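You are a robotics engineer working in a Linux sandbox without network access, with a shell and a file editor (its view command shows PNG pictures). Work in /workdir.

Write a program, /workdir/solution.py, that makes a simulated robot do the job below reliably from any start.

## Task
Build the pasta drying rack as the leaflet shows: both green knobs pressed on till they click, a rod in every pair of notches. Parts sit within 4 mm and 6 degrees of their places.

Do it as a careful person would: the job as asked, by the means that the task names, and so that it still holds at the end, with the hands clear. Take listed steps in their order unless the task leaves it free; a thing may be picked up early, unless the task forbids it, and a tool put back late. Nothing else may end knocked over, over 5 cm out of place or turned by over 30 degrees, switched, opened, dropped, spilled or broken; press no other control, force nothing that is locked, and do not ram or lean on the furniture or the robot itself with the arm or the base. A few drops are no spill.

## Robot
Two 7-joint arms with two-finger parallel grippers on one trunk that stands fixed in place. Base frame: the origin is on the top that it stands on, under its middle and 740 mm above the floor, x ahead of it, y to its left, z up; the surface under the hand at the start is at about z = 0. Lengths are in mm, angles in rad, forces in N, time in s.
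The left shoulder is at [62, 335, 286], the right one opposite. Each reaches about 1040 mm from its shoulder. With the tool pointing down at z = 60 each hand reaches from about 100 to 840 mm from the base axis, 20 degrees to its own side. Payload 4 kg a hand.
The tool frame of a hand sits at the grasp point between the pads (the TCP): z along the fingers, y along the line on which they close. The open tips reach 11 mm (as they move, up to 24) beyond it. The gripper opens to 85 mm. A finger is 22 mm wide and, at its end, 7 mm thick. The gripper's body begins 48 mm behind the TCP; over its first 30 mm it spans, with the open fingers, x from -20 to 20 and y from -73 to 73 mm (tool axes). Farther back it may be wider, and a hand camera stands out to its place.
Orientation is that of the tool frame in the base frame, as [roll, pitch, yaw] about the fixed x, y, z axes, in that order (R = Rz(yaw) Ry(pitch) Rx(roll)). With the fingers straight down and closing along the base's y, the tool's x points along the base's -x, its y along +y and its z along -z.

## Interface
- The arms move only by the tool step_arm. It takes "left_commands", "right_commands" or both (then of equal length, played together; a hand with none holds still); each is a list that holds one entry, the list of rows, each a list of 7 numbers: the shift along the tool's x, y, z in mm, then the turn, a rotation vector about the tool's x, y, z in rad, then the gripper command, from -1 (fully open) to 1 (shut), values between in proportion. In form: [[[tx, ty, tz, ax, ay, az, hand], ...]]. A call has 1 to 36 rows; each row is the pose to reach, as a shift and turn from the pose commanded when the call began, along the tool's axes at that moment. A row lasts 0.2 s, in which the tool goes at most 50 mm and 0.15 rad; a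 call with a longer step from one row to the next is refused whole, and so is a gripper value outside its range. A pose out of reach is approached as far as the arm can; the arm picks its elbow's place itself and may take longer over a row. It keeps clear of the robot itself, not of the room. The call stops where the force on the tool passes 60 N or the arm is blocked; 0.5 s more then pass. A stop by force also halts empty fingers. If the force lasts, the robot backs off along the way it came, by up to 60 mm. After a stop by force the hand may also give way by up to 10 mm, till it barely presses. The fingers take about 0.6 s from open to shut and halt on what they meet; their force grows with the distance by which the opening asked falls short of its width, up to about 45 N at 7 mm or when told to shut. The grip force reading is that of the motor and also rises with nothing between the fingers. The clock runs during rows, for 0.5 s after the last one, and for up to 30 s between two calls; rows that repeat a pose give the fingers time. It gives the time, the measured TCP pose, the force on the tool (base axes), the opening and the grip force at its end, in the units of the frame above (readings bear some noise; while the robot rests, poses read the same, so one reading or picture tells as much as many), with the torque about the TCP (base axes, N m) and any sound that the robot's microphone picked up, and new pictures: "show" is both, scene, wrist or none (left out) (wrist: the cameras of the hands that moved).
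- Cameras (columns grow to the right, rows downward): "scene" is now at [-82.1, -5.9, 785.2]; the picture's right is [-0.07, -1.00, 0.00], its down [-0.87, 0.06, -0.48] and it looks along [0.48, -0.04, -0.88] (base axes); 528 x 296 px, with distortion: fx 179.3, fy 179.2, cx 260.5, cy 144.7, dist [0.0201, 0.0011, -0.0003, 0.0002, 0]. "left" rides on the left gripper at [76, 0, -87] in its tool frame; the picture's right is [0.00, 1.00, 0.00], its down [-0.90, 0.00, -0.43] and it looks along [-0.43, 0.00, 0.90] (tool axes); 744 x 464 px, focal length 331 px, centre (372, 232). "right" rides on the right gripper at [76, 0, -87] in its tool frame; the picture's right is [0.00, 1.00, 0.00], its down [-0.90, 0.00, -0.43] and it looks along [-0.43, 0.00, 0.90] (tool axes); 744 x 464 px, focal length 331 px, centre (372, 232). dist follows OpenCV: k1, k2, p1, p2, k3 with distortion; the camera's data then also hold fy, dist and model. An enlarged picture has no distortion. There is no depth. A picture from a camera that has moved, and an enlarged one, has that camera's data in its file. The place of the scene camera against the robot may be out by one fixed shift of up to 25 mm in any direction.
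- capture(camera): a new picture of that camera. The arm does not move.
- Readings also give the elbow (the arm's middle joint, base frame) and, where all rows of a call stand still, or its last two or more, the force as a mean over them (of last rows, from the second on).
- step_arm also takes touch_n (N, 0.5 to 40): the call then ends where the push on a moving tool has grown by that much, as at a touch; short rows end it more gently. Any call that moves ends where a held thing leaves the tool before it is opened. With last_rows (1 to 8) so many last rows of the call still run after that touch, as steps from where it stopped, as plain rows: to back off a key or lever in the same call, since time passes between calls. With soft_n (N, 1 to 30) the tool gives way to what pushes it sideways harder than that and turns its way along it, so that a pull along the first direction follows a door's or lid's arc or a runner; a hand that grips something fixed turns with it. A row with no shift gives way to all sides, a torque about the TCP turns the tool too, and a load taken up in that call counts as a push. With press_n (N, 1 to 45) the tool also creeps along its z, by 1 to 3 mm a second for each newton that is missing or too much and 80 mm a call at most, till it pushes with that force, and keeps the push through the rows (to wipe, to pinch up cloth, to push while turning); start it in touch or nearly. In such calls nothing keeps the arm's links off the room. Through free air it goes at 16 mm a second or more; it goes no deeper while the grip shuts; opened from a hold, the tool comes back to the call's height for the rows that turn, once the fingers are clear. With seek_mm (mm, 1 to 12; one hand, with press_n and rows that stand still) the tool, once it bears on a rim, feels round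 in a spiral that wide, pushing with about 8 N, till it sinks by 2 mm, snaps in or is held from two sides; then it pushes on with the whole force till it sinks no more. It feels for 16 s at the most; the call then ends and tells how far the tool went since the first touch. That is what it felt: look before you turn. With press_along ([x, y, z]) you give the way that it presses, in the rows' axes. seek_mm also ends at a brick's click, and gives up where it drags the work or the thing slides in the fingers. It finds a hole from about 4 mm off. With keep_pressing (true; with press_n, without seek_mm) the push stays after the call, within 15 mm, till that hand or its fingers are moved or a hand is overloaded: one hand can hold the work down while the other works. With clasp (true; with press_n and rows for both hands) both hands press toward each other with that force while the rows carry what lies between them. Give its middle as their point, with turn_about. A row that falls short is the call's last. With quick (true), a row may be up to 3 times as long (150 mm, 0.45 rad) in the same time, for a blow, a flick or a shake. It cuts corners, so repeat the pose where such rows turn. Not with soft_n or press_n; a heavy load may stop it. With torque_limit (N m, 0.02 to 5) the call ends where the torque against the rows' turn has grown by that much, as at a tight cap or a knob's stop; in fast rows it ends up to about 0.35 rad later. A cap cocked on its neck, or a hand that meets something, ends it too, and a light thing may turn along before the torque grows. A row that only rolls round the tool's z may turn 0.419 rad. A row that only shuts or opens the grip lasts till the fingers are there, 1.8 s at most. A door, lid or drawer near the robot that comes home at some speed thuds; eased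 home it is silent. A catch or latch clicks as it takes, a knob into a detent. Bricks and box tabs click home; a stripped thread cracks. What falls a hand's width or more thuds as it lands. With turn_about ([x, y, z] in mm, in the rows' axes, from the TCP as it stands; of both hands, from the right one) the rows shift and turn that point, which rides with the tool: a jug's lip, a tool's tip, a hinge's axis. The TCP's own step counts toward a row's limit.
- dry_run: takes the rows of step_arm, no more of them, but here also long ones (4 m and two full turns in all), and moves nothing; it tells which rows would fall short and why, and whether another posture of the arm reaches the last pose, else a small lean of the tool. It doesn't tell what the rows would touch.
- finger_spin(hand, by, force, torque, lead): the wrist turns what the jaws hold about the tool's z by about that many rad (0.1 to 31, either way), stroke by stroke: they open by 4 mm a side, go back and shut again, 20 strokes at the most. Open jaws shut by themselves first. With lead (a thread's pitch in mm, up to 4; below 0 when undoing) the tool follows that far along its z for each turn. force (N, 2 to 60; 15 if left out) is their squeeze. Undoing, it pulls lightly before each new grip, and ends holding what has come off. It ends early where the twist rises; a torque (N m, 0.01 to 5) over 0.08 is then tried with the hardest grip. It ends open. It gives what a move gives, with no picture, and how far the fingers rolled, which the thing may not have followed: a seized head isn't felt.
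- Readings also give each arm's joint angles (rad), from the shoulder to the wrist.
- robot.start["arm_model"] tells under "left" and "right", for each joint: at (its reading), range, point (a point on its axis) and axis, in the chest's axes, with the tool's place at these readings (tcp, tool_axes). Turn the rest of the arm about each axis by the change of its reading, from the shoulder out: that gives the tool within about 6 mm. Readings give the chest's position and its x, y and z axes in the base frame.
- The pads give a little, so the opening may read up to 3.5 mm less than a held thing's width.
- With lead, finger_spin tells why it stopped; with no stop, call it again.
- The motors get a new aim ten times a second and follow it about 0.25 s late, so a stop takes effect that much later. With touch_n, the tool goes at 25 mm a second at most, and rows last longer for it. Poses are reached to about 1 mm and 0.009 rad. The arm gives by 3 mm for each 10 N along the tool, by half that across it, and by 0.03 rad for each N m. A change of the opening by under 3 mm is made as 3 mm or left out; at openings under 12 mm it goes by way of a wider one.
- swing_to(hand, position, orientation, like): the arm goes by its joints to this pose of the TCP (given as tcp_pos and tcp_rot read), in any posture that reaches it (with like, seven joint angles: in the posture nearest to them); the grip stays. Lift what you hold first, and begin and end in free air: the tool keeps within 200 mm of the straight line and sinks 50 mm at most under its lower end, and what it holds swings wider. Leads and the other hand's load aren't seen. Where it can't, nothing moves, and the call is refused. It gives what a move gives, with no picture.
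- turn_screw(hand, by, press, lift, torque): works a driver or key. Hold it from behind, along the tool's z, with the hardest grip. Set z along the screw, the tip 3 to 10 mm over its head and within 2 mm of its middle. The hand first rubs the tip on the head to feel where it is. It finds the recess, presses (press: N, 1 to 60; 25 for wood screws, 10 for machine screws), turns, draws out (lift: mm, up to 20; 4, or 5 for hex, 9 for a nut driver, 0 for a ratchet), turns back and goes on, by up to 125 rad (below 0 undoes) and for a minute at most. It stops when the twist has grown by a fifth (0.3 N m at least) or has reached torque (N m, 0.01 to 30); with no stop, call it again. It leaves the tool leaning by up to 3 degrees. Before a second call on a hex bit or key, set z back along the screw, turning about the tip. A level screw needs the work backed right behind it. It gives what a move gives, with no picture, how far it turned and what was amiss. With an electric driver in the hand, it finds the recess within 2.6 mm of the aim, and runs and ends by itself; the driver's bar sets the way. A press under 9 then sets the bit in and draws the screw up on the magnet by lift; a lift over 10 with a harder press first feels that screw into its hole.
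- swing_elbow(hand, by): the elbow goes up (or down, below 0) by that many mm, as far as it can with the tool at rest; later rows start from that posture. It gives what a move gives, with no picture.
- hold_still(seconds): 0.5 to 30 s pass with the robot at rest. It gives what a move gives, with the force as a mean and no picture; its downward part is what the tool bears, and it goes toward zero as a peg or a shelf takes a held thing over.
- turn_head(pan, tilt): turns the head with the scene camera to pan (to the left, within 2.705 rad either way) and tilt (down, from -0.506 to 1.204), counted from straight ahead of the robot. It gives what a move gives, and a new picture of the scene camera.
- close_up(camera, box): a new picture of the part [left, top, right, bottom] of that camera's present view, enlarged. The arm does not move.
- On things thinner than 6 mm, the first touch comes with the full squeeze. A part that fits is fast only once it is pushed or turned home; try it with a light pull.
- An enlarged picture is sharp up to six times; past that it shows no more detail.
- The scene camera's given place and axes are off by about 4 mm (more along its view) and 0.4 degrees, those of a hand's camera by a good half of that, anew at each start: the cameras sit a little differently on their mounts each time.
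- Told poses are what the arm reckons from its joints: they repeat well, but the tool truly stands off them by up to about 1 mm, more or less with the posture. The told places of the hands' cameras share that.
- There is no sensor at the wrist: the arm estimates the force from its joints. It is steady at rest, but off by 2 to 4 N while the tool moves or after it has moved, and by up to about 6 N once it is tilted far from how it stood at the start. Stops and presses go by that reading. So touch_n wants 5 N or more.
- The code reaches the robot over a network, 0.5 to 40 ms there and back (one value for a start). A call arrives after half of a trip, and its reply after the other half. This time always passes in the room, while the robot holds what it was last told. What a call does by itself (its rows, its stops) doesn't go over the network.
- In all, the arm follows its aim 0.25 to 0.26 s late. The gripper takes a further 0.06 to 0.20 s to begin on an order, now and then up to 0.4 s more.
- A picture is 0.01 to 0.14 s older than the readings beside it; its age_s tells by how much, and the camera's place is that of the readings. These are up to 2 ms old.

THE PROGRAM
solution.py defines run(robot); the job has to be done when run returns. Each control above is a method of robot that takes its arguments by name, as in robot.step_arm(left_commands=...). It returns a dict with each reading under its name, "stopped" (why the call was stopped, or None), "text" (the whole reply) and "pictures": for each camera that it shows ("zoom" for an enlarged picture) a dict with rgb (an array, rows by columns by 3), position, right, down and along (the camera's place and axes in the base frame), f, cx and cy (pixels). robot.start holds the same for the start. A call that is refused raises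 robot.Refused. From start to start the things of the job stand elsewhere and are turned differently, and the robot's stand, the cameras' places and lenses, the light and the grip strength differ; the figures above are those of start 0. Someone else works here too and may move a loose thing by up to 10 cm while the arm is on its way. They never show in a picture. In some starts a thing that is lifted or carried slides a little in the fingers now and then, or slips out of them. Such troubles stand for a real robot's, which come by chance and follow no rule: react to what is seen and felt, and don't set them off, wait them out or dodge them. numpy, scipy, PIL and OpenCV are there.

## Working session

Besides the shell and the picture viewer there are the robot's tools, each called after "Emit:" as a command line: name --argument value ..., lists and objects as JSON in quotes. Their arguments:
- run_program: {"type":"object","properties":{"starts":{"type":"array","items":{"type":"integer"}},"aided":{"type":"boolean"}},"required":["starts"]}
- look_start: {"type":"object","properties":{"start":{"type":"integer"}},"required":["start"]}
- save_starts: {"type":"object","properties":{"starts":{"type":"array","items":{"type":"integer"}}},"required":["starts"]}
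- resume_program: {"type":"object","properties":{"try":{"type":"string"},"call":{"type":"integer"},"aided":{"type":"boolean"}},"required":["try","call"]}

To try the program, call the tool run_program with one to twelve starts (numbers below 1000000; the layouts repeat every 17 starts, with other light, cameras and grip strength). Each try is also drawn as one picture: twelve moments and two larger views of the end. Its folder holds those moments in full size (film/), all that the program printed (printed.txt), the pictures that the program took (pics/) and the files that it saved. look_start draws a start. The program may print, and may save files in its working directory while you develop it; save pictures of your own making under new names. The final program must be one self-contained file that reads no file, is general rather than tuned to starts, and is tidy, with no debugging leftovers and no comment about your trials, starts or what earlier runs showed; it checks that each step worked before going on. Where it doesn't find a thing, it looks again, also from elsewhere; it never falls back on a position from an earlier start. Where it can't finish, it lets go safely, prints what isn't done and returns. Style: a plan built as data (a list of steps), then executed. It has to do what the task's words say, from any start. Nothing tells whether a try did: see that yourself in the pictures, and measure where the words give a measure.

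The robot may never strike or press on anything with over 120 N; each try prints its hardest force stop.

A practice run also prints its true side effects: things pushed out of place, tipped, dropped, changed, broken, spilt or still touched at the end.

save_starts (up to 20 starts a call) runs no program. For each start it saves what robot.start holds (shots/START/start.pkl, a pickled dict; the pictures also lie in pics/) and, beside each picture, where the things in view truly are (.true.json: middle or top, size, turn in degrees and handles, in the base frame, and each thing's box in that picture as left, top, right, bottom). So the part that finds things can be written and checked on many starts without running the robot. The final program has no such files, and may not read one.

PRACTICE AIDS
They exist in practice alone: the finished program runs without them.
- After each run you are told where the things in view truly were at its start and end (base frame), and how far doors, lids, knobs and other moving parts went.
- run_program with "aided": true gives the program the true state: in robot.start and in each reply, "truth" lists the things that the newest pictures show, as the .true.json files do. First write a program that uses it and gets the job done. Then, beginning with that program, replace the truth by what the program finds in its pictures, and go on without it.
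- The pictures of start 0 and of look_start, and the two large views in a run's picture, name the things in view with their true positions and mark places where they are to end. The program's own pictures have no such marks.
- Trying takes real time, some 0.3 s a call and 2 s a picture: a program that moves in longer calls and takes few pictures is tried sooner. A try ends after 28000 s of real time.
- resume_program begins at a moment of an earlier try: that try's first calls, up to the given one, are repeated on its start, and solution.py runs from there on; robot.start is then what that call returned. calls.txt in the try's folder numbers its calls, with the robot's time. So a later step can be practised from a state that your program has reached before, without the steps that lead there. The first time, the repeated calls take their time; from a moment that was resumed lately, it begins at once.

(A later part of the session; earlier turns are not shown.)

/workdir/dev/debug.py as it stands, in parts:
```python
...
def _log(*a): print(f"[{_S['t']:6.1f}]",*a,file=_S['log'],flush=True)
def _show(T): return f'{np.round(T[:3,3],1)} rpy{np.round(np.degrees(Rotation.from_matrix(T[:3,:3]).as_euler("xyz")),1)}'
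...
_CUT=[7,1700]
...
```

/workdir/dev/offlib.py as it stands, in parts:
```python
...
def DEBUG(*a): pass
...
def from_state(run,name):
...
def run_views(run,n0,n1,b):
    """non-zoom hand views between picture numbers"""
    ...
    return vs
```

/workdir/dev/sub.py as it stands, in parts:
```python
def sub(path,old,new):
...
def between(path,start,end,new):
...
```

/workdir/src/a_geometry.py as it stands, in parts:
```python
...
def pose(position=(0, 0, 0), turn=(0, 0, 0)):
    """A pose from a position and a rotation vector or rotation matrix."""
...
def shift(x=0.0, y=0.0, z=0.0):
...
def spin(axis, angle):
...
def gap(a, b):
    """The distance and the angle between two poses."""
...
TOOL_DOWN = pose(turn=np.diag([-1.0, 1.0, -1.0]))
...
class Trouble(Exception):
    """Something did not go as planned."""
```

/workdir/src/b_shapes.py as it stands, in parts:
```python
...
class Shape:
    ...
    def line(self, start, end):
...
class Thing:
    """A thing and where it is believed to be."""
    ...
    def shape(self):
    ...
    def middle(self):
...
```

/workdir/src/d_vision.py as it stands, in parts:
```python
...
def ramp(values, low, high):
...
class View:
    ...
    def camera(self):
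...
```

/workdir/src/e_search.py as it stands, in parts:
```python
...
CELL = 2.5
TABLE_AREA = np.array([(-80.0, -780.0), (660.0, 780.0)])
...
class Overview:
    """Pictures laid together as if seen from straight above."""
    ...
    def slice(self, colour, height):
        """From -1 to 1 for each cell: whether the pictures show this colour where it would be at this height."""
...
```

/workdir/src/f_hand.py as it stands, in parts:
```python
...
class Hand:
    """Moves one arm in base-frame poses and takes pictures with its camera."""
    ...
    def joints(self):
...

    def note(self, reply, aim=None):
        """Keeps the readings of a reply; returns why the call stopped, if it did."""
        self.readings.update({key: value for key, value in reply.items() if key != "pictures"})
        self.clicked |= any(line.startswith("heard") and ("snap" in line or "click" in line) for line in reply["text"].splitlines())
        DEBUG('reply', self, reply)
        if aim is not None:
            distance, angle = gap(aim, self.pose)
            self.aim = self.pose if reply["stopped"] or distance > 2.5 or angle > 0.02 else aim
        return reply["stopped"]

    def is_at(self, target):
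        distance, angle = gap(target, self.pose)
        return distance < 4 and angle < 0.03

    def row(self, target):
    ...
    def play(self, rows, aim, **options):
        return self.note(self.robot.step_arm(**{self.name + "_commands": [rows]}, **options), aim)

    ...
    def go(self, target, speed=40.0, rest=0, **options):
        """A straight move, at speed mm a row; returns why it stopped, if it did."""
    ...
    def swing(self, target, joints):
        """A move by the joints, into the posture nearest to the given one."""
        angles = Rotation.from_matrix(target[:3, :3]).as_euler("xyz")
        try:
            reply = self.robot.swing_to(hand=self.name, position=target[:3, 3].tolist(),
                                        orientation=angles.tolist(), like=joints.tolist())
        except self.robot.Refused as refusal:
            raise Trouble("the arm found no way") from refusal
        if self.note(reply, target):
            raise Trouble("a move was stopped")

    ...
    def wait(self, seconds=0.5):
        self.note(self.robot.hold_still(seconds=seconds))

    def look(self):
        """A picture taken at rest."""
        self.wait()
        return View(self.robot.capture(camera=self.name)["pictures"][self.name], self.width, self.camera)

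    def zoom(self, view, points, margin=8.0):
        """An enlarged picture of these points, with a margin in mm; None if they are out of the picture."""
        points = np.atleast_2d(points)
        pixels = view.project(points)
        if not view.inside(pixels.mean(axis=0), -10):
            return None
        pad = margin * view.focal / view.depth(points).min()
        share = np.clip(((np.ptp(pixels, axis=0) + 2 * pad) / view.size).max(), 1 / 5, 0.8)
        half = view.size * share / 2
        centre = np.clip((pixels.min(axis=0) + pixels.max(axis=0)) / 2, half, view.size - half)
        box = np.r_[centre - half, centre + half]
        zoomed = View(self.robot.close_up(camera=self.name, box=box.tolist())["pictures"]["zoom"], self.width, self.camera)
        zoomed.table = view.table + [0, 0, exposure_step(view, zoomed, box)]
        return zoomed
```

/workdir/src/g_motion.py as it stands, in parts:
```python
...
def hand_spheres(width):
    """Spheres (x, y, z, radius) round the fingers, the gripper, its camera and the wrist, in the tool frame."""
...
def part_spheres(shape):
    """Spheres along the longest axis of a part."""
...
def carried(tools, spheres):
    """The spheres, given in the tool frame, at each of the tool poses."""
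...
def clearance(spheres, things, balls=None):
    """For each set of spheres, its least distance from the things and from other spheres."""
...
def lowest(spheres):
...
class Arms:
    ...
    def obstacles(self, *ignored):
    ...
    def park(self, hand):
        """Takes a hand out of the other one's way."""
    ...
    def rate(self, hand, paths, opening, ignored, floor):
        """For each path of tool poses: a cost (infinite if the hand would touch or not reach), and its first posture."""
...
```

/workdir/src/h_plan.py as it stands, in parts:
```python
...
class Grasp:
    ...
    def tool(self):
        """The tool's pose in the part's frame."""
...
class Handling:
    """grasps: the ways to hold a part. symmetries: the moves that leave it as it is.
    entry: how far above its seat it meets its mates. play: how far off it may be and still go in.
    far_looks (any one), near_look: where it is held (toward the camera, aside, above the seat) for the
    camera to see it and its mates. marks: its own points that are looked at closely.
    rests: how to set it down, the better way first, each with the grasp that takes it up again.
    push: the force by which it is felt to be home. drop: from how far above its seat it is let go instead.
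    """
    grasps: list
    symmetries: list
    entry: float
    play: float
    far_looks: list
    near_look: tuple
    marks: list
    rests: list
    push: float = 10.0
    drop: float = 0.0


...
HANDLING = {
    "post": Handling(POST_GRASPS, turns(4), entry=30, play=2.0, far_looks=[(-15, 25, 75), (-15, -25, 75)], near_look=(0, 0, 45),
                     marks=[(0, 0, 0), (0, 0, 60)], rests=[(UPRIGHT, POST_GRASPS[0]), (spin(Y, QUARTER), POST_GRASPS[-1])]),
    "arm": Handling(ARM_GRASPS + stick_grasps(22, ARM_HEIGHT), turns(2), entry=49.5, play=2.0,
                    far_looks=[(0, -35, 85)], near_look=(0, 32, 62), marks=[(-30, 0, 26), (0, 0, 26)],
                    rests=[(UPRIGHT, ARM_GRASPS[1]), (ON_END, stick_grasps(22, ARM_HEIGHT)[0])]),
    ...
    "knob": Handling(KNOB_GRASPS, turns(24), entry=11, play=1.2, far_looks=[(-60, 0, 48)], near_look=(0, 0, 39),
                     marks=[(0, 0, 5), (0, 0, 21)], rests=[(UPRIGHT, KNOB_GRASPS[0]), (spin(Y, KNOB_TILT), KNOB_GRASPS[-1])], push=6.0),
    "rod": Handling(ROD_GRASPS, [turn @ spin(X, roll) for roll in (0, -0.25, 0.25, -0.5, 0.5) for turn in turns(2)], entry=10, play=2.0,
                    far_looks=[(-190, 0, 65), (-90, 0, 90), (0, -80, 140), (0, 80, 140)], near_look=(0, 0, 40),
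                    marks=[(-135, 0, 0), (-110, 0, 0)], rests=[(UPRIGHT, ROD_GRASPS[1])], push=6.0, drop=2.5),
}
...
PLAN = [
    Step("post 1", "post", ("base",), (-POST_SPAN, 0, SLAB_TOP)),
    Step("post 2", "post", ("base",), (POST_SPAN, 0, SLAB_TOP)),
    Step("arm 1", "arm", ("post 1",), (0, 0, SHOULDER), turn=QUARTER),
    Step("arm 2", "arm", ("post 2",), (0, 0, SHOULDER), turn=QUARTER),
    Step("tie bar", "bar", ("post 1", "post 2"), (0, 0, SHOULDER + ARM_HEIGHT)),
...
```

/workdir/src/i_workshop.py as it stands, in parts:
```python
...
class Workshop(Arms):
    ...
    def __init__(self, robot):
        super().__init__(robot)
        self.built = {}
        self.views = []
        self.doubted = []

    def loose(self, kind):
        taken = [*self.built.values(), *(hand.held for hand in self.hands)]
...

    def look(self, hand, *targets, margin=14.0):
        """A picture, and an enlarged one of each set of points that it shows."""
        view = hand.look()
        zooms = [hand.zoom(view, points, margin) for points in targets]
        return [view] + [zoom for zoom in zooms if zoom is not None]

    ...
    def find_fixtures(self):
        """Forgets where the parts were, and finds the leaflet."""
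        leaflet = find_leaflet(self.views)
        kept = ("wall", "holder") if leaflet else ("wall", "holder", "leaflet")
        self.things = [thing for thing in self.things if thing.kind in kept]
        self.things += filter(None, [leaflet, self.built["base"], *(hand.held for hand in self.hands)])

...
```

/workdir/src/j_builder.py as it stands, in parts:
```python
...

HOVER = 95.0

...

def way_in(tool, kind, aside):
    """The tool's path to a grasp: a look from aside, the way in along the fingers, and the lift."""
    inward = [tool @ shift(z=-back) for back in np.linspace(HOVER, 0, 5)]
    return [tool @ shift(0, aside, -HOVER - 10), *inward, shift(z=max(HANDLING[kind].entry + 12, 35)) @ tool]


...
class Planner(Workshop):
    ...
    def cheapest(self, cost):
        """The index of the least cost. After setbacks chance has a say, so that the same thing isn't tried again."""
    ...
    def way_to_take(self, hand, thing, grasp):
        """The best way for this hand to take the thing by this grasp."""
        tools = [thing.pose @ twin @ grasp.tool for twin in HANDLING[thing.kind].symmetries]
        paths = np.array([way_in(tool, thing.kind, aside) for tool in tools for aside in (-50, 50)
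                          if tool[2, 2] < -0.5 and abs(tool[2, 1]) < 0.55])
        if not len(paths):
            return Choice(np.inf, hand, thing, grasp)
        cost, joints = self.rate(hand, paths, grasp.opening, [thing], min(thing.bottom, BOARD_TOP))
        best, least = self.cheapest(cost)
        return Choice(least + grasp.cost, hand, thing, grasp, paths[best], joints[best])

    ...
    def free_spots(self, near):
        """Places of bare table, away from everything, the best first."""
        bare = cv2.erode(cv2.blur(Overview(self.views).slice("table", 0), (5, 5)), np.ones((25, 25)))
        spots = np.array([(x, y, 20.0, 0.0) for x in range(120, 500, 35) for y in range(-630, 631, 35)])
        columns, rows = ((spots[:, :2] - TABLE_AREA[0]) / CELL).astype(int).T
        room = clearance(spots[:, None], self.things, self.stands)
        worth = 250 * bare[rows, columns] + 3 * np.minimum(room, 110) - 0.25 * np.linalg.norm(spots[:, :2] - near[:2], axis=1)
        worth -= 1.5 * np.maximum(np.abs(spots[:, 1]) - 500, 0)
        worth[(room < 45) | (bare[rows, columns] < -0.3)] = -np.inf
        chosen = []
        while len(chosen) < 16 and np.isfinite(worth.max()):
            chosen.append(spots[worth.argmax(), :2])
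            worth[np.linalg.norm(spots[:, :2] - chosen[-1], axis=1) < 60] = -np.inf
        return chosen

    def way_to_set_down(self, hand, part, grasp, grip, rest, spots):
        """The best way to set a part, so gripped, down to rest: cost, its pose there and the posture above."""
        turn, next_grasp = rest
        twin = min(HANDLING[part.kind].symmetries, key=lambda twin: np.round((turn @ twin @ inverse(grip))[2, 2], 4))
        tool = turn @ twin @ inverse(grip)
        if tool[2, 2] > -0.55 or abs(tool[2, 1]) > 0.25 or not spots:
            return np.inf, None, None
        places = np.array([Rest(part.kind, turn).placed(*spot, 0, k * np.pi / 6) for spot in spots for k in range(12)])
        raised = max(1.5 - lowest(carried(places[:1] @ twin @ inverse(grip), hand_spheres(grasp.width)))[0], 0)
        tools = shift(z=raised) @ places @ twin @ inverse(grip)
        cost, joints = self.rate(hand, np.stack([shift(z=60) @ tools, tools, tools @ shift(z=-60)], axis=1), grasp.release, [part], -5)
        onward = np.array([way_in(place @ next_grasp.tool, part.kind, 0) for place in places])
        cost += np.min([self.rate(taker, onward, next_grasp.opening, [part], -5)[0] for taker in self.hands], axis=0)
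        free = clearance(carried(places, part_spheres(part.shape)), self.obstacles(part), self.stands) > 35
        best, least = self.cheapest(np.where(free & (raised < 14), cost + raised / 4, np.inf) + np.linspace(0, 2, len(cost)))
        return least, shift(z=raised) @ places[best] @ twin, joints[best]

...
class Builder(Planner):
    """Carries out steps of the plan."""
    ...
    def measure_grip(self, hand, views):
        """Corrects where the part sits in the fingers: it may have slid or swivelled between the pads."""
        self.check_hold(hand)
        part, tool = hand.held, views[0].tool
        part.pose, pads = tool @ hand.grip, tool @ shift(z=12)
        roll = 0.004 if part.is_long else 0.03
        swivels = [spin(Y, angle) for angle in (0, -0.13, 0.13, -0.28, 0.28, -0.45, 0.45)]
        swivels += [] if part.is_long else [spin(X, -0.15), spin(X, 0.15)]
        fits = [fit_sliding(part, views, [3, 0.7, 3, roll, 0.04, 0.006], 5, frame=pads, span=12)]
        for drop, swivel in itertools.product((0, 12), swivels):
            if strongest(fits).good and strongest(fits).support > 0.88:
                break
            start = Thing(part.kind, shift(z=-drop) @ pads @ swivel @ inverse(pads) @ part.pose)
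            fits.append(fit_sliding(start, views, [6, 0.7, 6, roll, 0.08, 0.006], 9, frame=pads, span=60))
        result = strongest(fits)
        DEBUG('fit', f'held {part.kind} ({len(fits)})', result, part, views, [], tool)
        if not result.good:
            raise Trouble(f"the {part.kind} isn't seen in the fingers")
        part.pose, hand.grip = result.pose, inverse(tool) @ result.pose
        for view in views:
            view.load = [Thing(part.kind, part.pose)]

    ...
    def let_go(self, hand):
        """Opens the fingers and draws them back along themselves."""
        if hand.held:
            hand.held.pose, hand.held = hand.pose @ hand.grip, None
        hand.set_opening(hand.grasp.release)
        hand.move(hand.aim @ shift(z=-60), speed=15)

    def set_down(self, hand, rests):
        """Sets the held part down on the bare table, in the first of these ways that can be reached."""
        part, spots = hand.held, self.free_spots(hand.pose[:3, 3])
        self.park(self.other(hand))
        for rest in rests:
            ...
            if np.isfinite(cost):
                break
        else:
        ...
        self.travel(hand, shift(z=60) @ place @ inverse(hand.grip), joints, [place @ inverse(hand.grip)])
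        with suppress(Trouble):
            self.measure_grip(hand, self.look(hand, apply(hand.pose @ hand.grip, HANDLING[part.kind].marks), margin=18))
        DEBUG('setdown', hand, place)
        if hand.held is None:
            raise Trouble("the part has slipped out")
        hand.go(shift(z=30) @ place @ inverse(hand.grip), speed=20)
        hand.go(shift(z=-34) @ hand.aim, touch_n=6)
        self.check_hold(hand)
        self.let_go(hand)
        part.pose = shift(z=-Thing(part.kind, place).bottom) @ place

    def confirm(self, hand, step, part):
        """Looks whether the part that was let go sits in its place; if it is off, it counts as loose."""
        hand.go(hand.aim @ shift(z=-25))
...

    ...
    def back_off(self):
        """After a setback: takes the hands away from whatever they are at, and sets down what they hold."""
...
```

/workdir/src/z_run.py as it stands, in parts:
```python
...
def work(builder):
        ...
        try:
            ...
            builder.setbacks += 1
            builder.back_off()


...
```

```bash
cd /workdir && cat dev/sub.py dev/build.py && python3 - <<'EOF'
exec(open('dev/sub.py').read())
P='src/j_builder.py'
sub(P,'''    return [tool @ shift(0, aside, -HOVER - 10), *inward, shift(z=max(HANDLING[kind].entry + 12, 35)) @ tool]
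''','''    return [tool @ shift(0, aside, -HOVER - 10), *inward, shift(z=LIFT) @ tool]


def lesser_rests(hand):
    """Ways to let go of the held part however it hangs in the fingers, those that let it fall least first."""
    def fall(tool):
        part = Thing(hand.held.kind, tool @ hand.grip)
        return part.middle[2] - min(part.bottom, lowest(carried(tool[None], hand_spheres(hand.width)))[0])

    tools = sorted((TOOL_DOWN @ spin(Y, lean) for lean in np.linspace(-0.9, 0.9, 13)), key=fall)
    return [(pose(turn=(tool @ hand.grip)[:3, :3]), None) for tool in tools]
''')
sub(P,'def way_in(tool, kind, aside):','def way_in(tool, aside):')
sub(P,'HOVER = 95.0','HOVER, LIFT = 95.0, 75.0')
sub(P,'way_in(tool, thing.kind, aside)','way_in(tool, aside)')
between(P,'''        onward = np.array([way_in(place @ next_grasp.tool''','''        free = clearance(carried(places''','''        if next_grasp:
            onward = np.array([way_in(place @ next_grasp.tool, 0) for place in places])
            cost += np.min([self.rate(taker, onward, next_grasp.opening, [part], -5)[0] for taker in self.hands], axis=0)
            cost += raised / 4 if raised < 14 else np.inf
''')
EOF
sed -n '95,112p' src/j_builder.py
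```

```text
def sub(path,old,new):
    path='/workdir/'+path; s=open(path).read(); assert s.count(old)==1,(path,old,s.count(old)); open(path,'w').write(s.replace(old,new))
def between(path,start,end,new):
    path='/workdir/'+path; s=open(path).read(); a=s.index(start); b=s.index(end,a) if end else len(s); open(path,'w').write(s[:a]+new+s[b:])
import glob,sys,re
parts=[open(f).read().strip('\n') for f in sorted(glob.glob('/workdir/src/[a-z]_*.py'))]
s='\n\n\n'.join(parts)+'\n'
if 'final' in sys.argv: s=''.join(l for l in s.splitlines(True) if not l.lstrip().startswith('DEBUG('))
else: s+='\n\n'+open('/workdir/dev/debug.py').read()+''.join(open(a).read() for a in sys.argv[1:])
compile(s,'solution.py','exec'); open('/workdir/solution.py','w').write(s); print(len(s.splitlines()),'lines')
        chosen = []
        while len(chosen) < 16 and np.isfinite(worth.max()):
            chosen.append(spots[worth.argmax(), :2])
            worth[np.linalg.norm(spots[:, :2] - chosen[-1], axis=1) < 60] = -np.inf
        return chosen

    def way_to_set_down(self, hand, part, grasp, grip, rest, spots):
        """The best way to set a part, so gripped, down to rest: cost, its pose there and the posture above."""
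        turn, next_grasp = rest
        twin = min(HANDLING[part.kind].symmetries, key=lambda twin: np.round((turn @ twin @ inverse(grip))[2, 2], 4))
        tool = turn @ twin @ inverse(grip)
        if tool[2, 2] > -0.55 or abs(tool[2, 1]) > 0.25 or not spots:
            return np.inf, None, None
        places = np.array([Rest(part.kind, turn).placed(*spot, 0, k * np.pi / 6) for spot in spots for k in range(12)])
        raised = max(1.5 - lowest(carried(places[:1] @ twin @ inverse(grip), hand_spheres(grasp.width)))[0], 0)
        tools = shift(z=raised) @ places @ twin @ inverse(grip)
        cost, joints = self.rate(hand, np.stack([shift(z=60) @ tools, tools, tools @ shift(z=-60)], axis=1), grasp.release, [part], -5)
        if next_grasp:
```

```bash
cd /workdir && python3 - <<'EOF'
exec(open('dev/sub.py').read())
P='src/j_builder.py'
sub(P,'def way_in(tool, aside):','def way_in(tool, kind, aside):')
sub(P,'HOVER, LIFT = 95.0, 75.0','HOVER = 95.0')
sub(P,'shift(z=LIFT) @ tool]','shift(z=HANDLING[kind].lift) @ tool]')
sub(P,'np.array([way_in(tool, aside) for','np.array([way_in(tool, thing.kind, aside) for')
sub(P,'way_in(place @ next_grasp.tool, 0)','way_in(place @ next_grasp.tool, part.kind, 0)')
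sub(P,'np.where(free & (raised < 14), cost + raised / 4, np.inf)','np.where(free, cost, np.inf)')
sub(P,'''        swivels = [spin(Y, angle) for angle in (0, -0.13, 0.13, -0.28, 0.28, -0.45, 0.45)]''','''        swivels = [spin(Y, angle) for angle in (0, -0.13, 0.13, -0.28, 0.28, -0.45, 0.45, -0.65, 0.65)]''')
sub(P,'''    def confirm(self''','''    def put_away(self, hand):
        """Frees a hand of what it holds, in the best way that is left."""
        if hand.held:
            self.set_down(hand, HANDLING[hand.held.kind].rests + lesser_rests(hand))

    def confirm(self''')
sub(P,'''            if hand.held:
                self.set_down(hand, HANDLING[hand.held.kind].rests)
        in_place''','''            self.put_away(hand)
        in_place''')
between(P,'''            if hand.held:
                with suppress(Trouble):
                    self.set_down(hand, HANDLING''',None,'''            with suppress(Trouble):
                self.put_away(hand)

    def leave(self):
        """Ends with the hands empty and clear. A part for which no place is found is lowered till it rests on something."""
        self.back_off()
        for hand in self.hands:
            with suppress(Trouble):
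                if hand.held:
                    hand.go(shift(z=-hand.pose[2, 3]) @ hand.aim, touch_n=6)
                    self.let_go(hand)
                self.park(hand)
''')
P='src/h_plan.py'
sub(P,'''    push: the force by which it is felt to be home. drop: from how far above its seat it is let go instead.
''','''    lift: how far it is lifted straight up. push: the force by which it is felt to be home.
    drop: from how far above its seat it is let go instead.
''')
sub(P,'''    push: float = 10.0''','''    lift: float = 62.0
    push: float = 10.0''')
sub(P,'''KNOB_GRASPS[-1])], push=6.0)''','''KNOB_GRASPS[-1])], lift=35.0, push=6.0)''')
sub(P,'''push=6.0, drop=2.5)''','''lift=85.0, push=6.0, drop=2.5)''')
P='src/z_run.py'
between(P,'    builder.back_off()\n    for hand in builder.hands:','    left = ','    builder.leave()\n')
P='src/f_hand.py'
between(P,'    def note(self','    def is_at','''    def call(self, control, **arguments):
        try:
            return getattr(self.robot, control)(**arguments)
        except self.robot.Refused as refusal:
            raise Trouble(f"{control} was refused") from refusal

    def note(self, reply, aim=None):
        """Keeps the readings of a reply; returns why the call stopped, if it did."""
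        self.readings.update({key: value for key, value in reply.items() if key != "pictures"})
        self.clicked |= any(line.startswith("heard") and ("snap" in line or "click" in line) for line in reply["text"].splitlines())
        DEBUG('reply', self, reply)
        if aim is not None:
            distance, angle = gap(aim, self.pose)
            self.aim = self.pose if reply["stopped"] or distance > 2.5 or angle > 0.02 else aim
        return reply["stopped"]

''')
sub(P,'self.robot.step_arm(**{self.name + "_commands": [rows]}, **options)','self.call("step_arm", **{self.name + "_commands": [rows]}, **options)')
between(P,'''        try:
            reply = self.robot.swing_to(''','        if self.note(reply, target):','''        reply = self.call("swing_to", hand=self.name, position=target[:3, 3].tolist(), orientation=angles.tolist(), like=joints.tolist())
''')
sub(P,'self.robot.hold_still(seconds=seconds)','self.call("hold_still", seconds=seconds)')
sub(P,'self.robot.capture(camera=self.name)','self.call("capture", camera=self.name)')
sub(P,'self.robot.close_up(camera=self.name, box=box.tolist())','self.call("close_up", camera=self.name, box=box.tolist())')
EOF
cat > /tmp/t34.py <<'EOF'
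exec(open('/workdir/dev/offlib.py').read())
import time
b=from_state('020_start34','state_0603.pkl')
b.views=run_views('020_start34',0,12,b)
h=b.hands[1]; print(h.held, h.grip.round(2))
spots=b.free_spots(h.pose[:3,3]); print(len(spots))
for rest in HANDLING['rod'].rests+lesser_rests(h):
    t=time.time(); c,p,j=b.way_to_set_down(h,h.held,h.grasp,h.grip,rest,spots)
    print(round(c,2), None if p is None else (p[:3,3].round(1),Rotation.from_matrix(p[:3,:3]).as_euler('xyz',degrees=True).round()), round(time.time()-t,2))
EOF
cat dev/lib.py | head -30; OMP_NUM_THREADS=1 python3 /tmp/t34.py
```

```text
import glob, pickle, time, sys, json, os
for _f in sorted(glob.glob('/workdir/src/[a-y]_*.py')): exec(compile(open(_f).read(),_f,'exec'))
np.set_printoptions(precision=3,suppress=True,linewidth=200)
sys.path.insert(0,'/workdir/dev')
from mont import mont
def overlay(view,things,others=(),gain=1.0):
    im=np.clip(view.image[:,:,::-1]*gain,0,255).astype('u1').copy()
    for t in things:
      for tr in trace(view,t.shape,t.pose,[o for o in others if o is not t]):
        for p,o in zip(tr.pixels,tr.outline): cv2.circle(im,(int(p[0]*16),int(p[1]*16)),14,(0,255,0) if o else (255,255,0),-1,shift=4)
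    return im
def show(T): return f'{np.round(T[:3,3],2)} rpy{np.round(np.degrees(Rotation.from_matrix(T[:3,:3]).as_euler("xyz")),2)}'
def showfit(f): return f'{show(f.pose)} sup {f.support:.2f} ev {f.evidence:.0f} fill {f.fill:.2f} len {f.length:.0f} spread {f.spread}'
def loadpic(path):
    p=json.load(open(path[:-4]+'.json')); p['rgb']=cv2.imread(path)[:,:,::-1].copy(); return p
def survey_views(n):
    d=glob.glob(f'/workdir/runs/01[567]_start{n}')[0]
    out,start=pickle.load(open(d+'/survey.pkl','rb')); vs=[]; cams={}
    for name,p,w,tb,q,oq in out:
        v=View(p,w,cams.setdefault(name,Camera(tb))); v.name=name; vs.append(v)
    return vs,[cams['left'],cams['right']]
KIND={'marble rack base':'base','rack post':'post','notched arm':'arm','tie bar':'bar','drying rod':'rod','green knob':'knob','drying rack leaflet':'leaflet'}
def truth(n):
    return [(KIND[t['name']],np.array(t['centre']),t.get('yaw'),t.get('tilt')) for t in json.load(open(f'/workdir/shots/{n}/pics/000_scene.true.json'))['things'] if t['name'] in KIND]
def DEBUG(*a): pass
_PICS={}
def record(run,n):
    """name, kind, prior pose, fitted pose, views, others of a debug record."""
    d=f'/workdir/runs/{run}'
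    if run not in _PICS: _PICS[run]=[(f[:-5]+'.png',json.load(open(f))) for f in sorted(glob.glob(d+'/pics/*.json')) if 'true' not in f]
Thing(kind='rod', pose=array([[   0.058,    0.998,    0.036,  362.289],
       [  -0.887,    0.068,   -0.456, -266.013],
       [  -0.457,   -0.006,    0.889,  286.448],
       [   0.   ,    0.   ,    0.   ,    1.   ]])) [[ -0.9   -0.01  -0.44 -57.45]
 [ -0.02   1.    -0.    -1.74]
 [  0.44   0.01  -0.9   28.78]
 [  0.     0.     0.     1.  ]]
16
inf (array([ 120. , -175. ,   27.4]), array([0., 0., 0.])) 0.46
1.25 (array([ 470. , -210. ,   27.2]), array([  0.,   0., -91.])) 0.08
0.7 (array([ 470. , -210. ,   26.2]), array([-0.,  9., 89.])) 0.08
0.78 (array([ 470. , -210. ,   25.7]), array([-0.,  8., 89.])) 0.09
0.63 (array([435. , 105. ,  45.1]), array([ -0.,  17., -91.])) 0.1
0.68 (array([435. , 105. ,  45.6]), array([ -0.,  17., -91.])) 0.09
0.58 (array([435. , 105. ,  63.5]), array([ -0.,  26., -61.])) 0.09
0.63 (array([435. , 105. ,  63.9]), array([ -0.,  26., -61.])) 0.09
0.62 (array([435. , 105. ,  80.8]), array([ -1.,  34., -61.])) 0.1
0.64 (array([435. , 105. ,  95.9]), array([ -1.,  43., -61.])) 0.1
0.34 (array([ 120., -105.,  109.]), array([-1., 52., -1.])) 0.1
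0.27 (array([ 120. , -105. ,  119.7]), array([-2., 60., -2.])) 0.09
0.51 (array([ 120. , -105. ,  127.7]), array([-2., 69., -3.])) 0.08
0.95 (array([ 120. , -105. ,  132.8]), array([-4., 77., 26.])) 0.09
```

```bash
cd /workdir && python3 - <<'EOF'
exec(open('dev/sub.py').read())
P='src/j_builder.py'
between(P,'''        bare = cv2.erode(''','''        room = clearance(spots''','''        spots = np.array([(x, y, 20.0, 0.0) for x in range(120, 500, 35) for y in range(-630, 631, 35)])
        bare = self.bareness(spots)
''')
sub(P,'250 * bare[rows, columns]','250 * bare')
sub(P,'(bare[rows, columns] < -0.3)','(bare < -0.3)')
sub(P,'''        free = clearance(carried(places, part_spheres(part.shape)), self.obstacles(part), self.stands) > 35
        best, least = self.cheapest(np.where(free, cost, np.inf) + np.linspace(0, 2, len(cost)))
''','''        spheres = carried(places, part_spheres(part.shape))
        cost += 3 * (1 - self.bareness(spheres).min(axis=1)) + np.linspace(0, 2, len(cost))
        best, least = self.cheapest(np.where(clearance(spheres, self.obstacles(part), self.stands) > 35, cost, np.inf))
''')
P='src/i_workshop.py'
sub(P,'''        self.views = []
        self.doubted = []
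''','''        self.views = []
        self.bare = None
        self.doubted = []
''')
sub(P,'''    def look(self, hand''','''    def bareness(self, points):
        """From -1 to 1: how surely the table is bare round each of the points."""
        cells = np.clip((points[..., :2] - TABLE_AREA[0]) // CELL, 0, np.subtract(self.bare.shape[::-1], 1)).astype(int)
        return self.bare[cells[..., 1], cells[..., 0]]

    def look(self, hand''')
sub(P,'''        """Forgets where the parts were, and finds the leaflet."""
''','''        """Forgets where the parts were, and finds the leaflet and the bare table."""
        self.bare = cv2.erode(cv2.blur(Overview(self.views).slice("table", 0), (5, 5)), np.ones((25, 25)))
''')
EOF
cat >> dev/offlib.py <<'EOF'
def set_bare(b): b.bare=cv2.erode(cv2.blur(Overview(b.views).slice("table", 0), (5, 5)), np.ones((25, 25)))
_bf=builder_for
def builder_for(n,cache=True):
    b=_bf(n,cache); set_bare(b); return b
EOF
sed -i 's/^h=b.hands\[1\]/set_bare(b); cv2.imwrite("\/workdir\/pics\/bare.png",np.rot90(np.clip((b.bare+1)*127,0,255).astype("u1"))[:,::-1].repeat(2,0).repeat(2,1)); h=b.hands[1]/' /tmp/t34.py; OMP_NUM_THREADS=1 python3 /tmp/t34.py | tail -15 | head -5
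```

```text
16
inf (array([ 120. , -175. ,   27.4]), array([0., 0., 0.])) 0.53
3.31 (array([ 435. , -630. ,   27.2]), array([ 0.,  0., -1.])) 0.09
2.49 (array([ 435. , -630. ,   26.2]), array([ -0.,   9., 179.])) 0.11
2.44 (array([ 435. , -630. ,   25.7]), array([ -0.,   8., 179.])) 0.1
```

View /workdir/pics/bare.png

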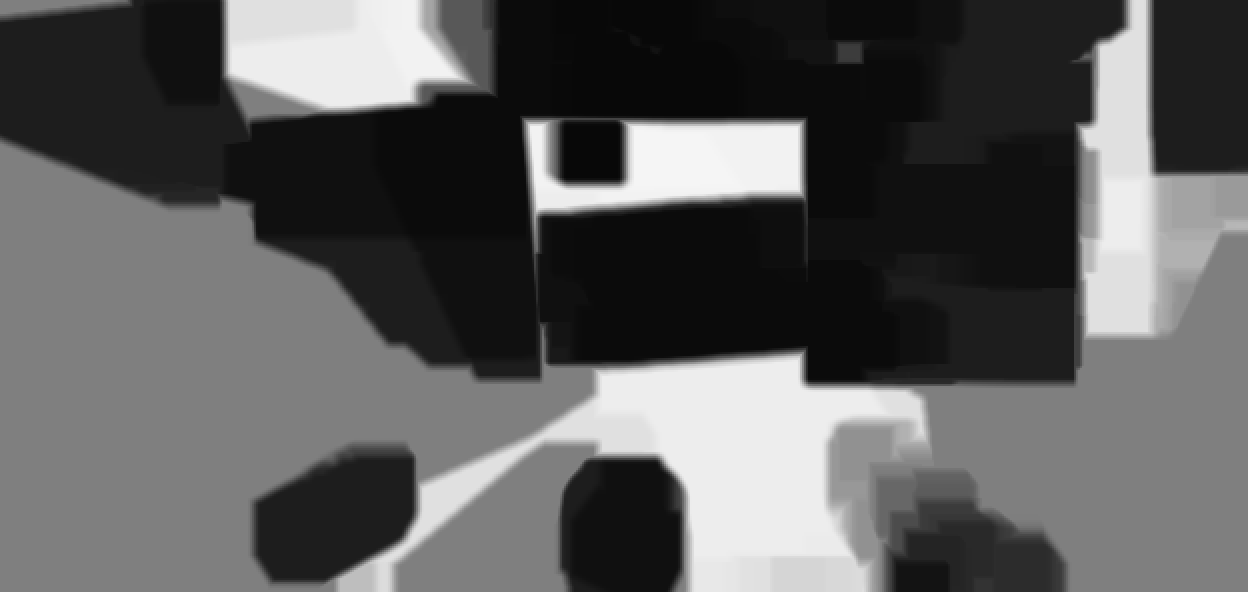

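```bash
cd /workdir && python3 - <<'EOF'
exec(open('dev/sub.py').read())
P='src/j_builder.py'
sub(P,'''        worth -= 1.5 * np.maximum(np.abs(spots[:, 1]) - 500, 0)
''','')
P='src/i_workshop.py'
sub(P,'''        """From -1 to 1: how surely the table is bare round each of the points."""''','''        """Up to 1: how surely the table is bare round each of the points, less near its ends."""''')
sub(P,'''        return self.bare[cells[..., 1], cells[..., 0]]''','''        return self.bare[cells[..., 1], cells[..., 0]] - 2 * ramp(np.abs(points[..., 1]), 500, 750)''')
EOF
sed -i "s/run_views('020_start34',0,12,b)/run_views('020_start34',0,20,b)/" /tmp/t34.py; OMP_NUM_THREADS=1 python3 /tmp/t34.py | tail -15 | head -5
cat > dev/drops.py <<'EOF'


# practice only: opens the fingers on purpose while carrying
_D={'plan':None,'t0':None,'step':None}
_seize=Builder.seize; _carry=Builder.carry_out; _play=Hand.play; _insert=Builder.insert
def _carry_out(self,step):
    if _D['plan'] is None:
        seed=int(abs(sum(self.hands[0].readings['arm_model']['left']['at'])+sum(self.hands[1].readings['arm_model']['right']['at']))*1e4+self.hands[0].camera.table.sum()*1e5); r=np.random.default_rng(seed)
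        names=[s.name for s in PLAN]
        _D['plan']={names[i]:r.uniform(0.5,_DROP[1]) for i in r.choice(_DROP[2],_DROP[0],replace=False)}
        _log('DROP plan',_D['plan'])
    _D['step']=step.name; _D['t0']=None
    try: return _carry(self,step)
    finally: _D['t0']=None
def _insert2(self,hand,step):
    _D['t0']=_D['plan'].get(step.name)
    try: return _insert(self,hand,step)
    finally: _D['t0']=None
def _play2(self,rows,aim,**options):
    if self.held and _D['t0'] is not None and not options:
        if len(rows)*0.2>_D['t0']:
            k=int(_D['t0']/0.2); _D['t0']=None; del _D['plan'][_D['step']]
            rows=[list(r) for r in rows[:k+3]]; rows+=[list(rows[-1]) for _ in range(k+3-len(rows))]
            for r in rows[k:]: r[6]=1-2*(self.width+8)/85
            _play(self,rows,None); self.aim=self.pose; _log('DROPPED',_D['step'],_show(self.pose))
            _play(self,[self.row(self.aim)]*4,self.aim)
            return 'left the tool'
        _D['t0']-=len(rows)*0.2
    return _play(self,rows,aim,**options)
Builder.carry_out=_carry_out; Builder.insert=_insert2; Hand.play=_play2
_DROP=[3,4.5,list(range(13))]
_CUT[:]=[12,2600]
EOF
cat dev/off1.py; (OMP_NUM_THREADS=1 python3 dev/off1.py 0 1 2 3 4 5 6 7 8 > /tmp/a.txt 2>&1 & OMP_NUM_THREADS=1 python3 dev/off1.py 9 10 11 12 13 14 15 16 > /tmp/b.txt 2>&1; wait); cat /tmp/a.txt /tmp/b.txt | cut -c1-200 | head -80
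```

```text
16
inf (array([ 120. , -175. ,   27.4]), array([0., 0., 0.])) 0.44
5.56 (array([155. , -35. ,  27.2]), array([  0.,   0., -91.])) 0.1
2.06 (array([155. ,  35. ,  26.2]), array([ -0.,   9., -91.])) 0.09
2.01 (array([155. ,  35. ,  25.7]), array([ -0.,   8., -91.])) 0.09
exec(open('/workdir/dev/offlib.py').read())
if __name__=='__main__':
  for n in map(int,sys.argv[1:]):
    t0=time.time(); b=builder_for(n); print('layout',n,'missing',b.missing(),'base',show(b.built['base'].pose),f'{time.time()-t0:.0f}s')
    for step in PLAN:
      for rep in range(4):
        t0=time.time()
        try: c=b.choose(step,b.loose(step.kind))
        except Trouble as e: print('  ',step.name,'TROUBLE',e,[t.middle.round() for t in b.loose(step.kind)]); b.loose(step.kind)[0].pose=step.goal(b.built); b.built[step.name]=b.loose(step.kind)[0]; break
        print(f'   {step.name:8s} {c.hand.name:5s} cost {c.cost:4.1f} at {c.thing.middle.round()} grasp {c.grasp.point} d{c.grasp.depth} lean {c.grasp.lean} roll {c.path[0][2,1]:.2f} {time.time()-t0:.1f}s', 'SETDOWN' if c.rest is not None else '')
        if c.rest is None:
            c.thing.pose=step.goal(b.built); b.built[step.name]=c.thing; break
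        cost,place,j=b.way_to_set_down(c.hand,c.thing,c.grasp,inverse(c.grasp.tool),c.rest,b.free_spots(c.thing.middle))
        print('        ->',show(place)); c.thing.pose=shift(z=-Thing(c.thing.kind,place).bottom)@place
layout 0 missing {} base [306.7  -71.95  -0.02] rpy[-0.05  0.01 94.89] 0s
   post 1   left  cost  0.1 at [436. 384. 135.] grasp (0, 190) d9 lean 0.0 roll -0.00 0.6s 
   post 2   left  cost  0.2 at [442. 310. 133.] grasp (0, 190) d9 lean 0.0 roll -0.00 0.4s 
   arm 1    right cost  1.0 at [204. 275.  22.] grasp (57, 13) d8.6 lean 0 roll -0.00 1.5s 
   arm 2    right cost  0.8 at [290. 276.  22.] grasp (57, 13) d8.6 lean 0 roll -0.00 0.9s 
   tie bar  right cost  0.7 at [347. 282.  14.] grasp (-30, 6) d3.4 lean 0.0 roll -0.00 1.1s 
   knob 1   left  cost  1.5 at [498. 186.  21.] grasp (0, 20) d13.6 lean 0.0 roll -0.00 1.1s 
   knob 2   left  cost  4.2 at [467.  38.  13.] grasp (0, 20) d11 lean -0.35 roll -0.00 0.7s 
   rod 1    right cost  5.1 at [ 395. -402.   22.] grasp (-50, 0) d12 lean 0.0 roll 0.00 3.6s 
   rod 2    right cost  3.4 at [ 435. -391.   22.] grasp (-50, 0) d12 lean 0.0 roll 0.00 3.1s 
   rod 3    right cost  5.3 at [ 355. -395.   25.] grasp (-50, 0) d12 lean 0.0 roll 0.00 2.6s 
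   rod 4    right cost  6.2 at [ 314. -396.   26.] grasp (-50, 0) d12 lean 0.0 roll -0.25 2.2s 
   rod 5    right cost  7.7 at [ 274. -403.   23.] grasp (-50, 0) d4.5 lean 0 roll 0.25 1.5s 
   rod 6    right cost  6.9 at [ 235. -396.   26.] grasp (-50, 0) d12 lean 0.0 roll -0.25 1.0s 
layout 1 missing {} base [ 344.85 -185.02   -0.1 ] rpy[ 0.03  0.04 39.31] 0s
   post 1   left  cost  0.3 at [467. 225. 131.] grasp (0, 190) d9 lean 0.0 roll -0.00 0.7s 
   post 2   left  cost  0.2 at [467. 149. 131.] grasp (0, 190) d9 lean 0.0 roll 0.00 0.5s 
   arm 1    right cost  0.6 at [313. 128.  20.] grasp (57, 13) d8.6 lean 0 roll -0.00 1.8s 
   arm 2    right cost  0.9 at [248. 127.  21.] grasp (57, 13) d8.6 lean 0 roll 0.00 1.0s 
   tie bar  left  cost  1.5 at [370. 128.  13.] grasp (-30, 6) d3.4 lean 0.0 roll -0.00 1.0s 
   knob 1   right cost  2.3 at [122.  36.  12.] grasp (0, 20) d13.6 lean 0.0 roll 0.00 1.1s 
   knob 2   left  cost  3.3 at [409.  13.  20.] grasp (0, 20) d11 lean -0.35 roll 0.00 0.7s 
   rod 1    right cost  5.2 at [ 374. -554.   28.] grasp (-50, 0) d12 lean 0.0 roll -0.00 3.0s 
   rod 2    right cost  6.4 at [ 335. -541.   29.] grasp (-50, 0) d12 lean 0.0 roll -0.00 2.4s 
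   rod 3    right cost  5.3 at [ 296. -526.   20.] grasp (-50, 0) d12 lean 0.0 roll 0.00 1.9s 
   rod 4    right cost  8.0 at [ 257. -514.   23.] grasp (-50, 0) d12 lean 0.0 roll 0.00 1.6s 
   rod 5    right cost  7.3 at [ 219. -502.   22.] grasp (-50, 0) d12 lean 0.0 roll 0.00 1.2s 
   rod 6    right cost  8.4 at [ 180. -491.   22.] grasp (-50, 0) d4.5 lean 0 roll 0.25 0.9s 
layout 2 missing {} base [323.18  21.5    0.09] rpy[-0.   -0.   97.02] 0s
   post 1   left  cost  0.1 at [448. 433. 133.] grasp (0, 190) d9 lean 0.0 roll -0.00 0.6s 
   post 2   left  cost  0.1 at [448. 358. 133.] grasp (0, 190) d9 lean 0.0 roll -0.00 0.4s 
   arm 1    right cost  0.8 at [228. 339.  22.] grasp (57, 13) d8.6 lean 0 roll -0.00 1.5s 
   arm 2    right cost  0.8 at [292. 339.  21.] grasp (57, 13) d8.6 lean 0 roll -0.00 0.9s 
   tie bar  left  cost  0.6 at [389. 375.  14.] grasp (-30, 6) d3.4 lean 0.0 roll 0.00 0.9s 
   knob 1   left  cost  1.5 at [489. 285.  19.] grasp (0, 20) d13.6 lean 0.0 roll -0.00 1.1s 
   knob 2   right cost  5.8 at [442. -86.  12.] grasp (0, 20) d11 lean -0.35 roll 0.00 0.6s 
   rod 1    right cost  5.2 at [ 367. -314.   27.] grasp (-50, 0) d12 lean 0.0 roll -0.00 3.4s 
   rod 2    left  cost  5.5 at [ 327. -311.   27.] grasp (-50, 0) d12 lean 0.0 roll 0.00 2.5s 
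   rod 3    left  cost  5.5 at [ 287. -306.   27.] grasp (-50, 0) d12 lean 0.0 roll 0.00 1.9s 
   rod 4    left  cost  5.9 at [ 247. -303.   25.] grasp (-50, 0) d12 lean 0.0 roll 0.00 2.1s 
   rod 5    left  cost  6.3 at [ 207. -300.   25.] grasp (-50, 0) d12 lean 0.0 roll 0.00 1.5s 
   rod 6    left  cost  6.9 at [ 167. -295.   25.] grasp (-70, 0) d4.5 lean 0 roll 0.00 1.0s 
layout 3 missing {} base [346.8   40.22  -0.14] rpy[ 0.03  0.01 22.09] 0s
   post 1   left  cost  0.2 at [466. 485. 131.] grasp (0, 190) d9 lean 0.0 roll 0.00 0.7s 
   post 2   left  cost  0.1 at [465. 411. 131.] grasp (0, 190) d9 lean 0.0 roll 0.00 0.4s 
   arm 1    left  cost  2.1 at [310. 392.  22.] grasp (57, 13) d8.6 lean 0 roll 0.00 1.4s 
   arm 2    left  cost  3.0 at [204. 474.  21.] grasp (57, 13) d7 lean 0.35 roll -0.00 0.8s 
   tie bar  left  cost  0.3 at [367. 391.  12.] grasp (-30, 6) d3.4 lean 0.0 roll -0.00 1.0s 
   knob 1   right cost  2.0 at [257. 211.  12.] grasp (0, 20) d13.6 lean 0.0 roll -0.00 1.2s 
   knob 2   right cost  2.6 at [331. 214.  13.] grasp (0, 20) d13.6 lean 0.0 roll 0.00 0.7s 
   rod 1    right cost  5.1 at [ 374. -255.   26.] grasp (-50, 0) d12 lean 0.0 roll 0.00 4.0s 
   rod 2    left  cost  6.1 at [ 257. -284.   28.] grasp (-50, 0) d12 lean 0.0 roll -0.00 3.7s 
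   rod 3    right cost  6.7 at [ 334. -263.   24.] grasp (-50, 0) d12 lean 0.0 roll -0.00 3.1s 
   rod 4    left  cost  4.6 at [ 296. -274.   28.] grasp (-50, 0) d12 lean 0.0 roll -0.00 2.4s 
   rod 5    left  cost  6.9 at [ 217. -293.   25.] grasp (-50, 0) d12 lean 0.0 roll 0.00 1.6s 
   rod 6    left  cost  7.6 at [ 177. -304.   22.] grasp (-50, 0) d1.8 lean -0.3 roll 0.00 1.0s 
layout 4 missing {} base [343.8  -33.81  -0.03] rpy[ 0.01 -0.03 79.28] 0s
   post 1   left  cost  0.1 at [463. 369. 135.] grasp (0, 190) d9 lean 0.0 roll -0.00 0.7s 
   post 2   left  cost  0.1 at [458. 295. 136.] grasp (0, 190) d9 lean 0.0 roll 0.00 0.5s 
   arm 1    right cost  1.2 at [303. 285.  22.] grasp (57, 13) d8.6 lean 0 roll -0.00 2.0s 
   arm 2    right cost  3.8 at [198. 295.  22.] grasp (57, 13) d8.6 lean 0 roll 0.00 1.0s 
   tie bar  left  cost  0.3 at [378. 327.  14.] grasp (-30, 6) d3.4 lean 0.0 roll 0.00 1.3s 
   knob 1   right cost  1.6 at [383. 154.  21.] grasp (0, 20) d13.6 lean 0.0 roll -0.00 1.3s 
   knob 2   right cost  4.7 at [ 485. -139.   12.] grasp (0, 20) d11 lean -0.35 roll -0.00 0.7s 
   rod 1    right cost  5.1 at [ 387. -394.   22.] grasp (-50, 0) d12 lean 0.0 roll -0.00 4.6s 
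   rod 2    left  cost  5.7 at [ 194. -341.   28.] grasp (-50, 0) d12 lean 0.0 roll 0.00 3.7s 
   rod 3    right cost  5.5 at [ 350. -378.   26.] grasp (-50, 0) d12 lean 0.0 roll -0.00 2.8s 
   rod 4    left  cost  5.6 at [ 233. -351.   27.] grasp (-50, 0) d12 lean 0.0 roll 0.00 2.3s 
   rod 5    left  cost  6.2 at [ 272. -360.   27.] grasp (-50, 0) d12 lean 0.0 roll -0.00 1.6s 
   rod 6    right cost  5.1 at [ 311. -369.   26.] grasp (-50, 0) d12 lean 0.0 roll 0.25 1.1s 
layout 5 missing {} base [313.48  38.29  -0.08] rpy[-0.01 -0.02 33.97] 0s
   post 1   left  cost  0.2 at [463. 423. 132.] grasp (0, 190) d9 lean 0.0 roll -0.00 0.7s 
   post 2   left  cost  0.2 at [461. 348. 132.] grasp (0, 190) d9 lean 0.0 roll -0.00 0.5s 
   arm 1    right cost  0.9 at [306. 332.  21.] grasp (57, 13) d8.6 lean 0 roll -0.00 1.8s 
   arm 2    right cost  0.9 at [240. 333.  20.] grasp (57, 13) d8.6 lean 0 roll -0.00 0.9s 
   tie bar  left  cost  0.6 at [400. 348.  14.] grasp (-30, 6) d3.4 lean 0.0 roll -0.00 1.1s 
   knob 1   left  cost  1.4 at [486. 223.  20.] grasp (0, 20) d13.6 lean 0.0 roll -0.00 1.2s 
   knob 2   left  cost  2.5 at [493. 113.  13.] grasp (0, 20) d13.6 lean 0.0 roll 0.00 0.7s 
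   rod 1    right cost  5.7 at [ 375. -286.   21.] grasp (-50, 0) d12 lean 0.0 roll 0.00 4.2s 
   rod 2    right cost  6.5 at [ 336. -294.   24.] grasp (-50, 0) d12 lean 0.0 roll 0.00 3.5s 
```

```bash
cd /workdir && cat /tmp/a.txt /tmp/b.txt | grep -i "layout\|TROUBLE\|SETDOWN\|->\|Error" | cut -c1-160; python3 dev/build.py dev/drops.py
```

```text
layout 0 missing {} base [306.7  -71.95  -0.02] rpy[-0.05  0.01 94.89] 0s
layout 1 missing {} base [ 344.85 -185.02   -0.1 ] rpy[ 0.03  0.04 39.31] 0s
layout 2 missing {} base [323.18  21.5    0.09] rpy[-0.   -0.   97.02] 0s
layout 3 missing {} base [346.8   40.22  -0.14] rpy[ 0.03  0.01 22.09] 0s
layout 4 missing {} base [343.8  -33.81  -0.03] rpy[ 0.01 -0.03 79.28] 0s
layout 5 missing {} base [313.48  38.29  -0.08] rpy[-0.01 -0.02 33.97] 0s
layout 6 missing {} base [325.53  45.66  -0.14] rpy[ -0.02   0.01 171.06] 0s
layout 7 missing {} base [305.5   27.12   0.04] rpy[  0.     0.   178.24] 0s
layout 8 missing {} base [350.35  -9.73  -0.09] rpy[ 0.01 -0.   11.93] 0s
layout 9 missing {} base [288.62   0.55  -0.03] rpy[ 0.   -0.06  5.34] 0s
layout 10 missing {} base [268.31 -74.85  -0.05] rpy[-0.03  0.01 -0.98] 0s
   knob 2   left  cost 10.8 at [453.  91.  13.] grasp (0, 0) d3 lean 0 roll 0.15 2.3s SETDOWN
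        -> [330.   502.85   9.8 ] rpy[-81.36   0.   180.  ]
   knob 2   right cost  6.1 at [330. 490.  12.] grasp (-2.6, 18) d7 lean -0.61 roll -0.00 1.4s SETDOWN
        -> [365. 420.   0.] rpy[ 0.  0. 90.]
layout 11 missing {} base [304.83 -82.53   0.05] rpy[ -0.02  -0.04 101.47] 0s
layout 12 missing {} base [322.73 -30.27  -0.06] rpy[-0.01 -0.02 12.01] 0s
layout 13 missing {} base [349.58 -40.67  -0.09] rpy[ 0.02  0.   89.81] 0s
layout 14 missing {} base [ 314.95 -138.59    0.04] rpy[0.01 0.   3.82] 0s
layout 15 missing {} base [321.88   5.55   0.02] rpy[ 0.03 -0.05 31.24] 0s
   knob 2   left  cost  4.7 at [516. 502.  14.] grasp (0, 3) d4.5 lean -2.18 roll -0.00 0.8s SETDOWN
        -> [330.   537.85  11.89] rpy[  0.    81.36 -90.  ]
   knob 2   right cost  5.2 at [330. 525.  12.] grasp (-2.6, 18) d7 lean -0.61 roll 0.00 1.5s SETDOWN
        -> [260. 140.   0.] rpy[0. 0. 0.]
layout 16 missing {} base [294.31 245.75   0.09] rpy[-0.    0.05  4.89] 0s
2125 lines
```

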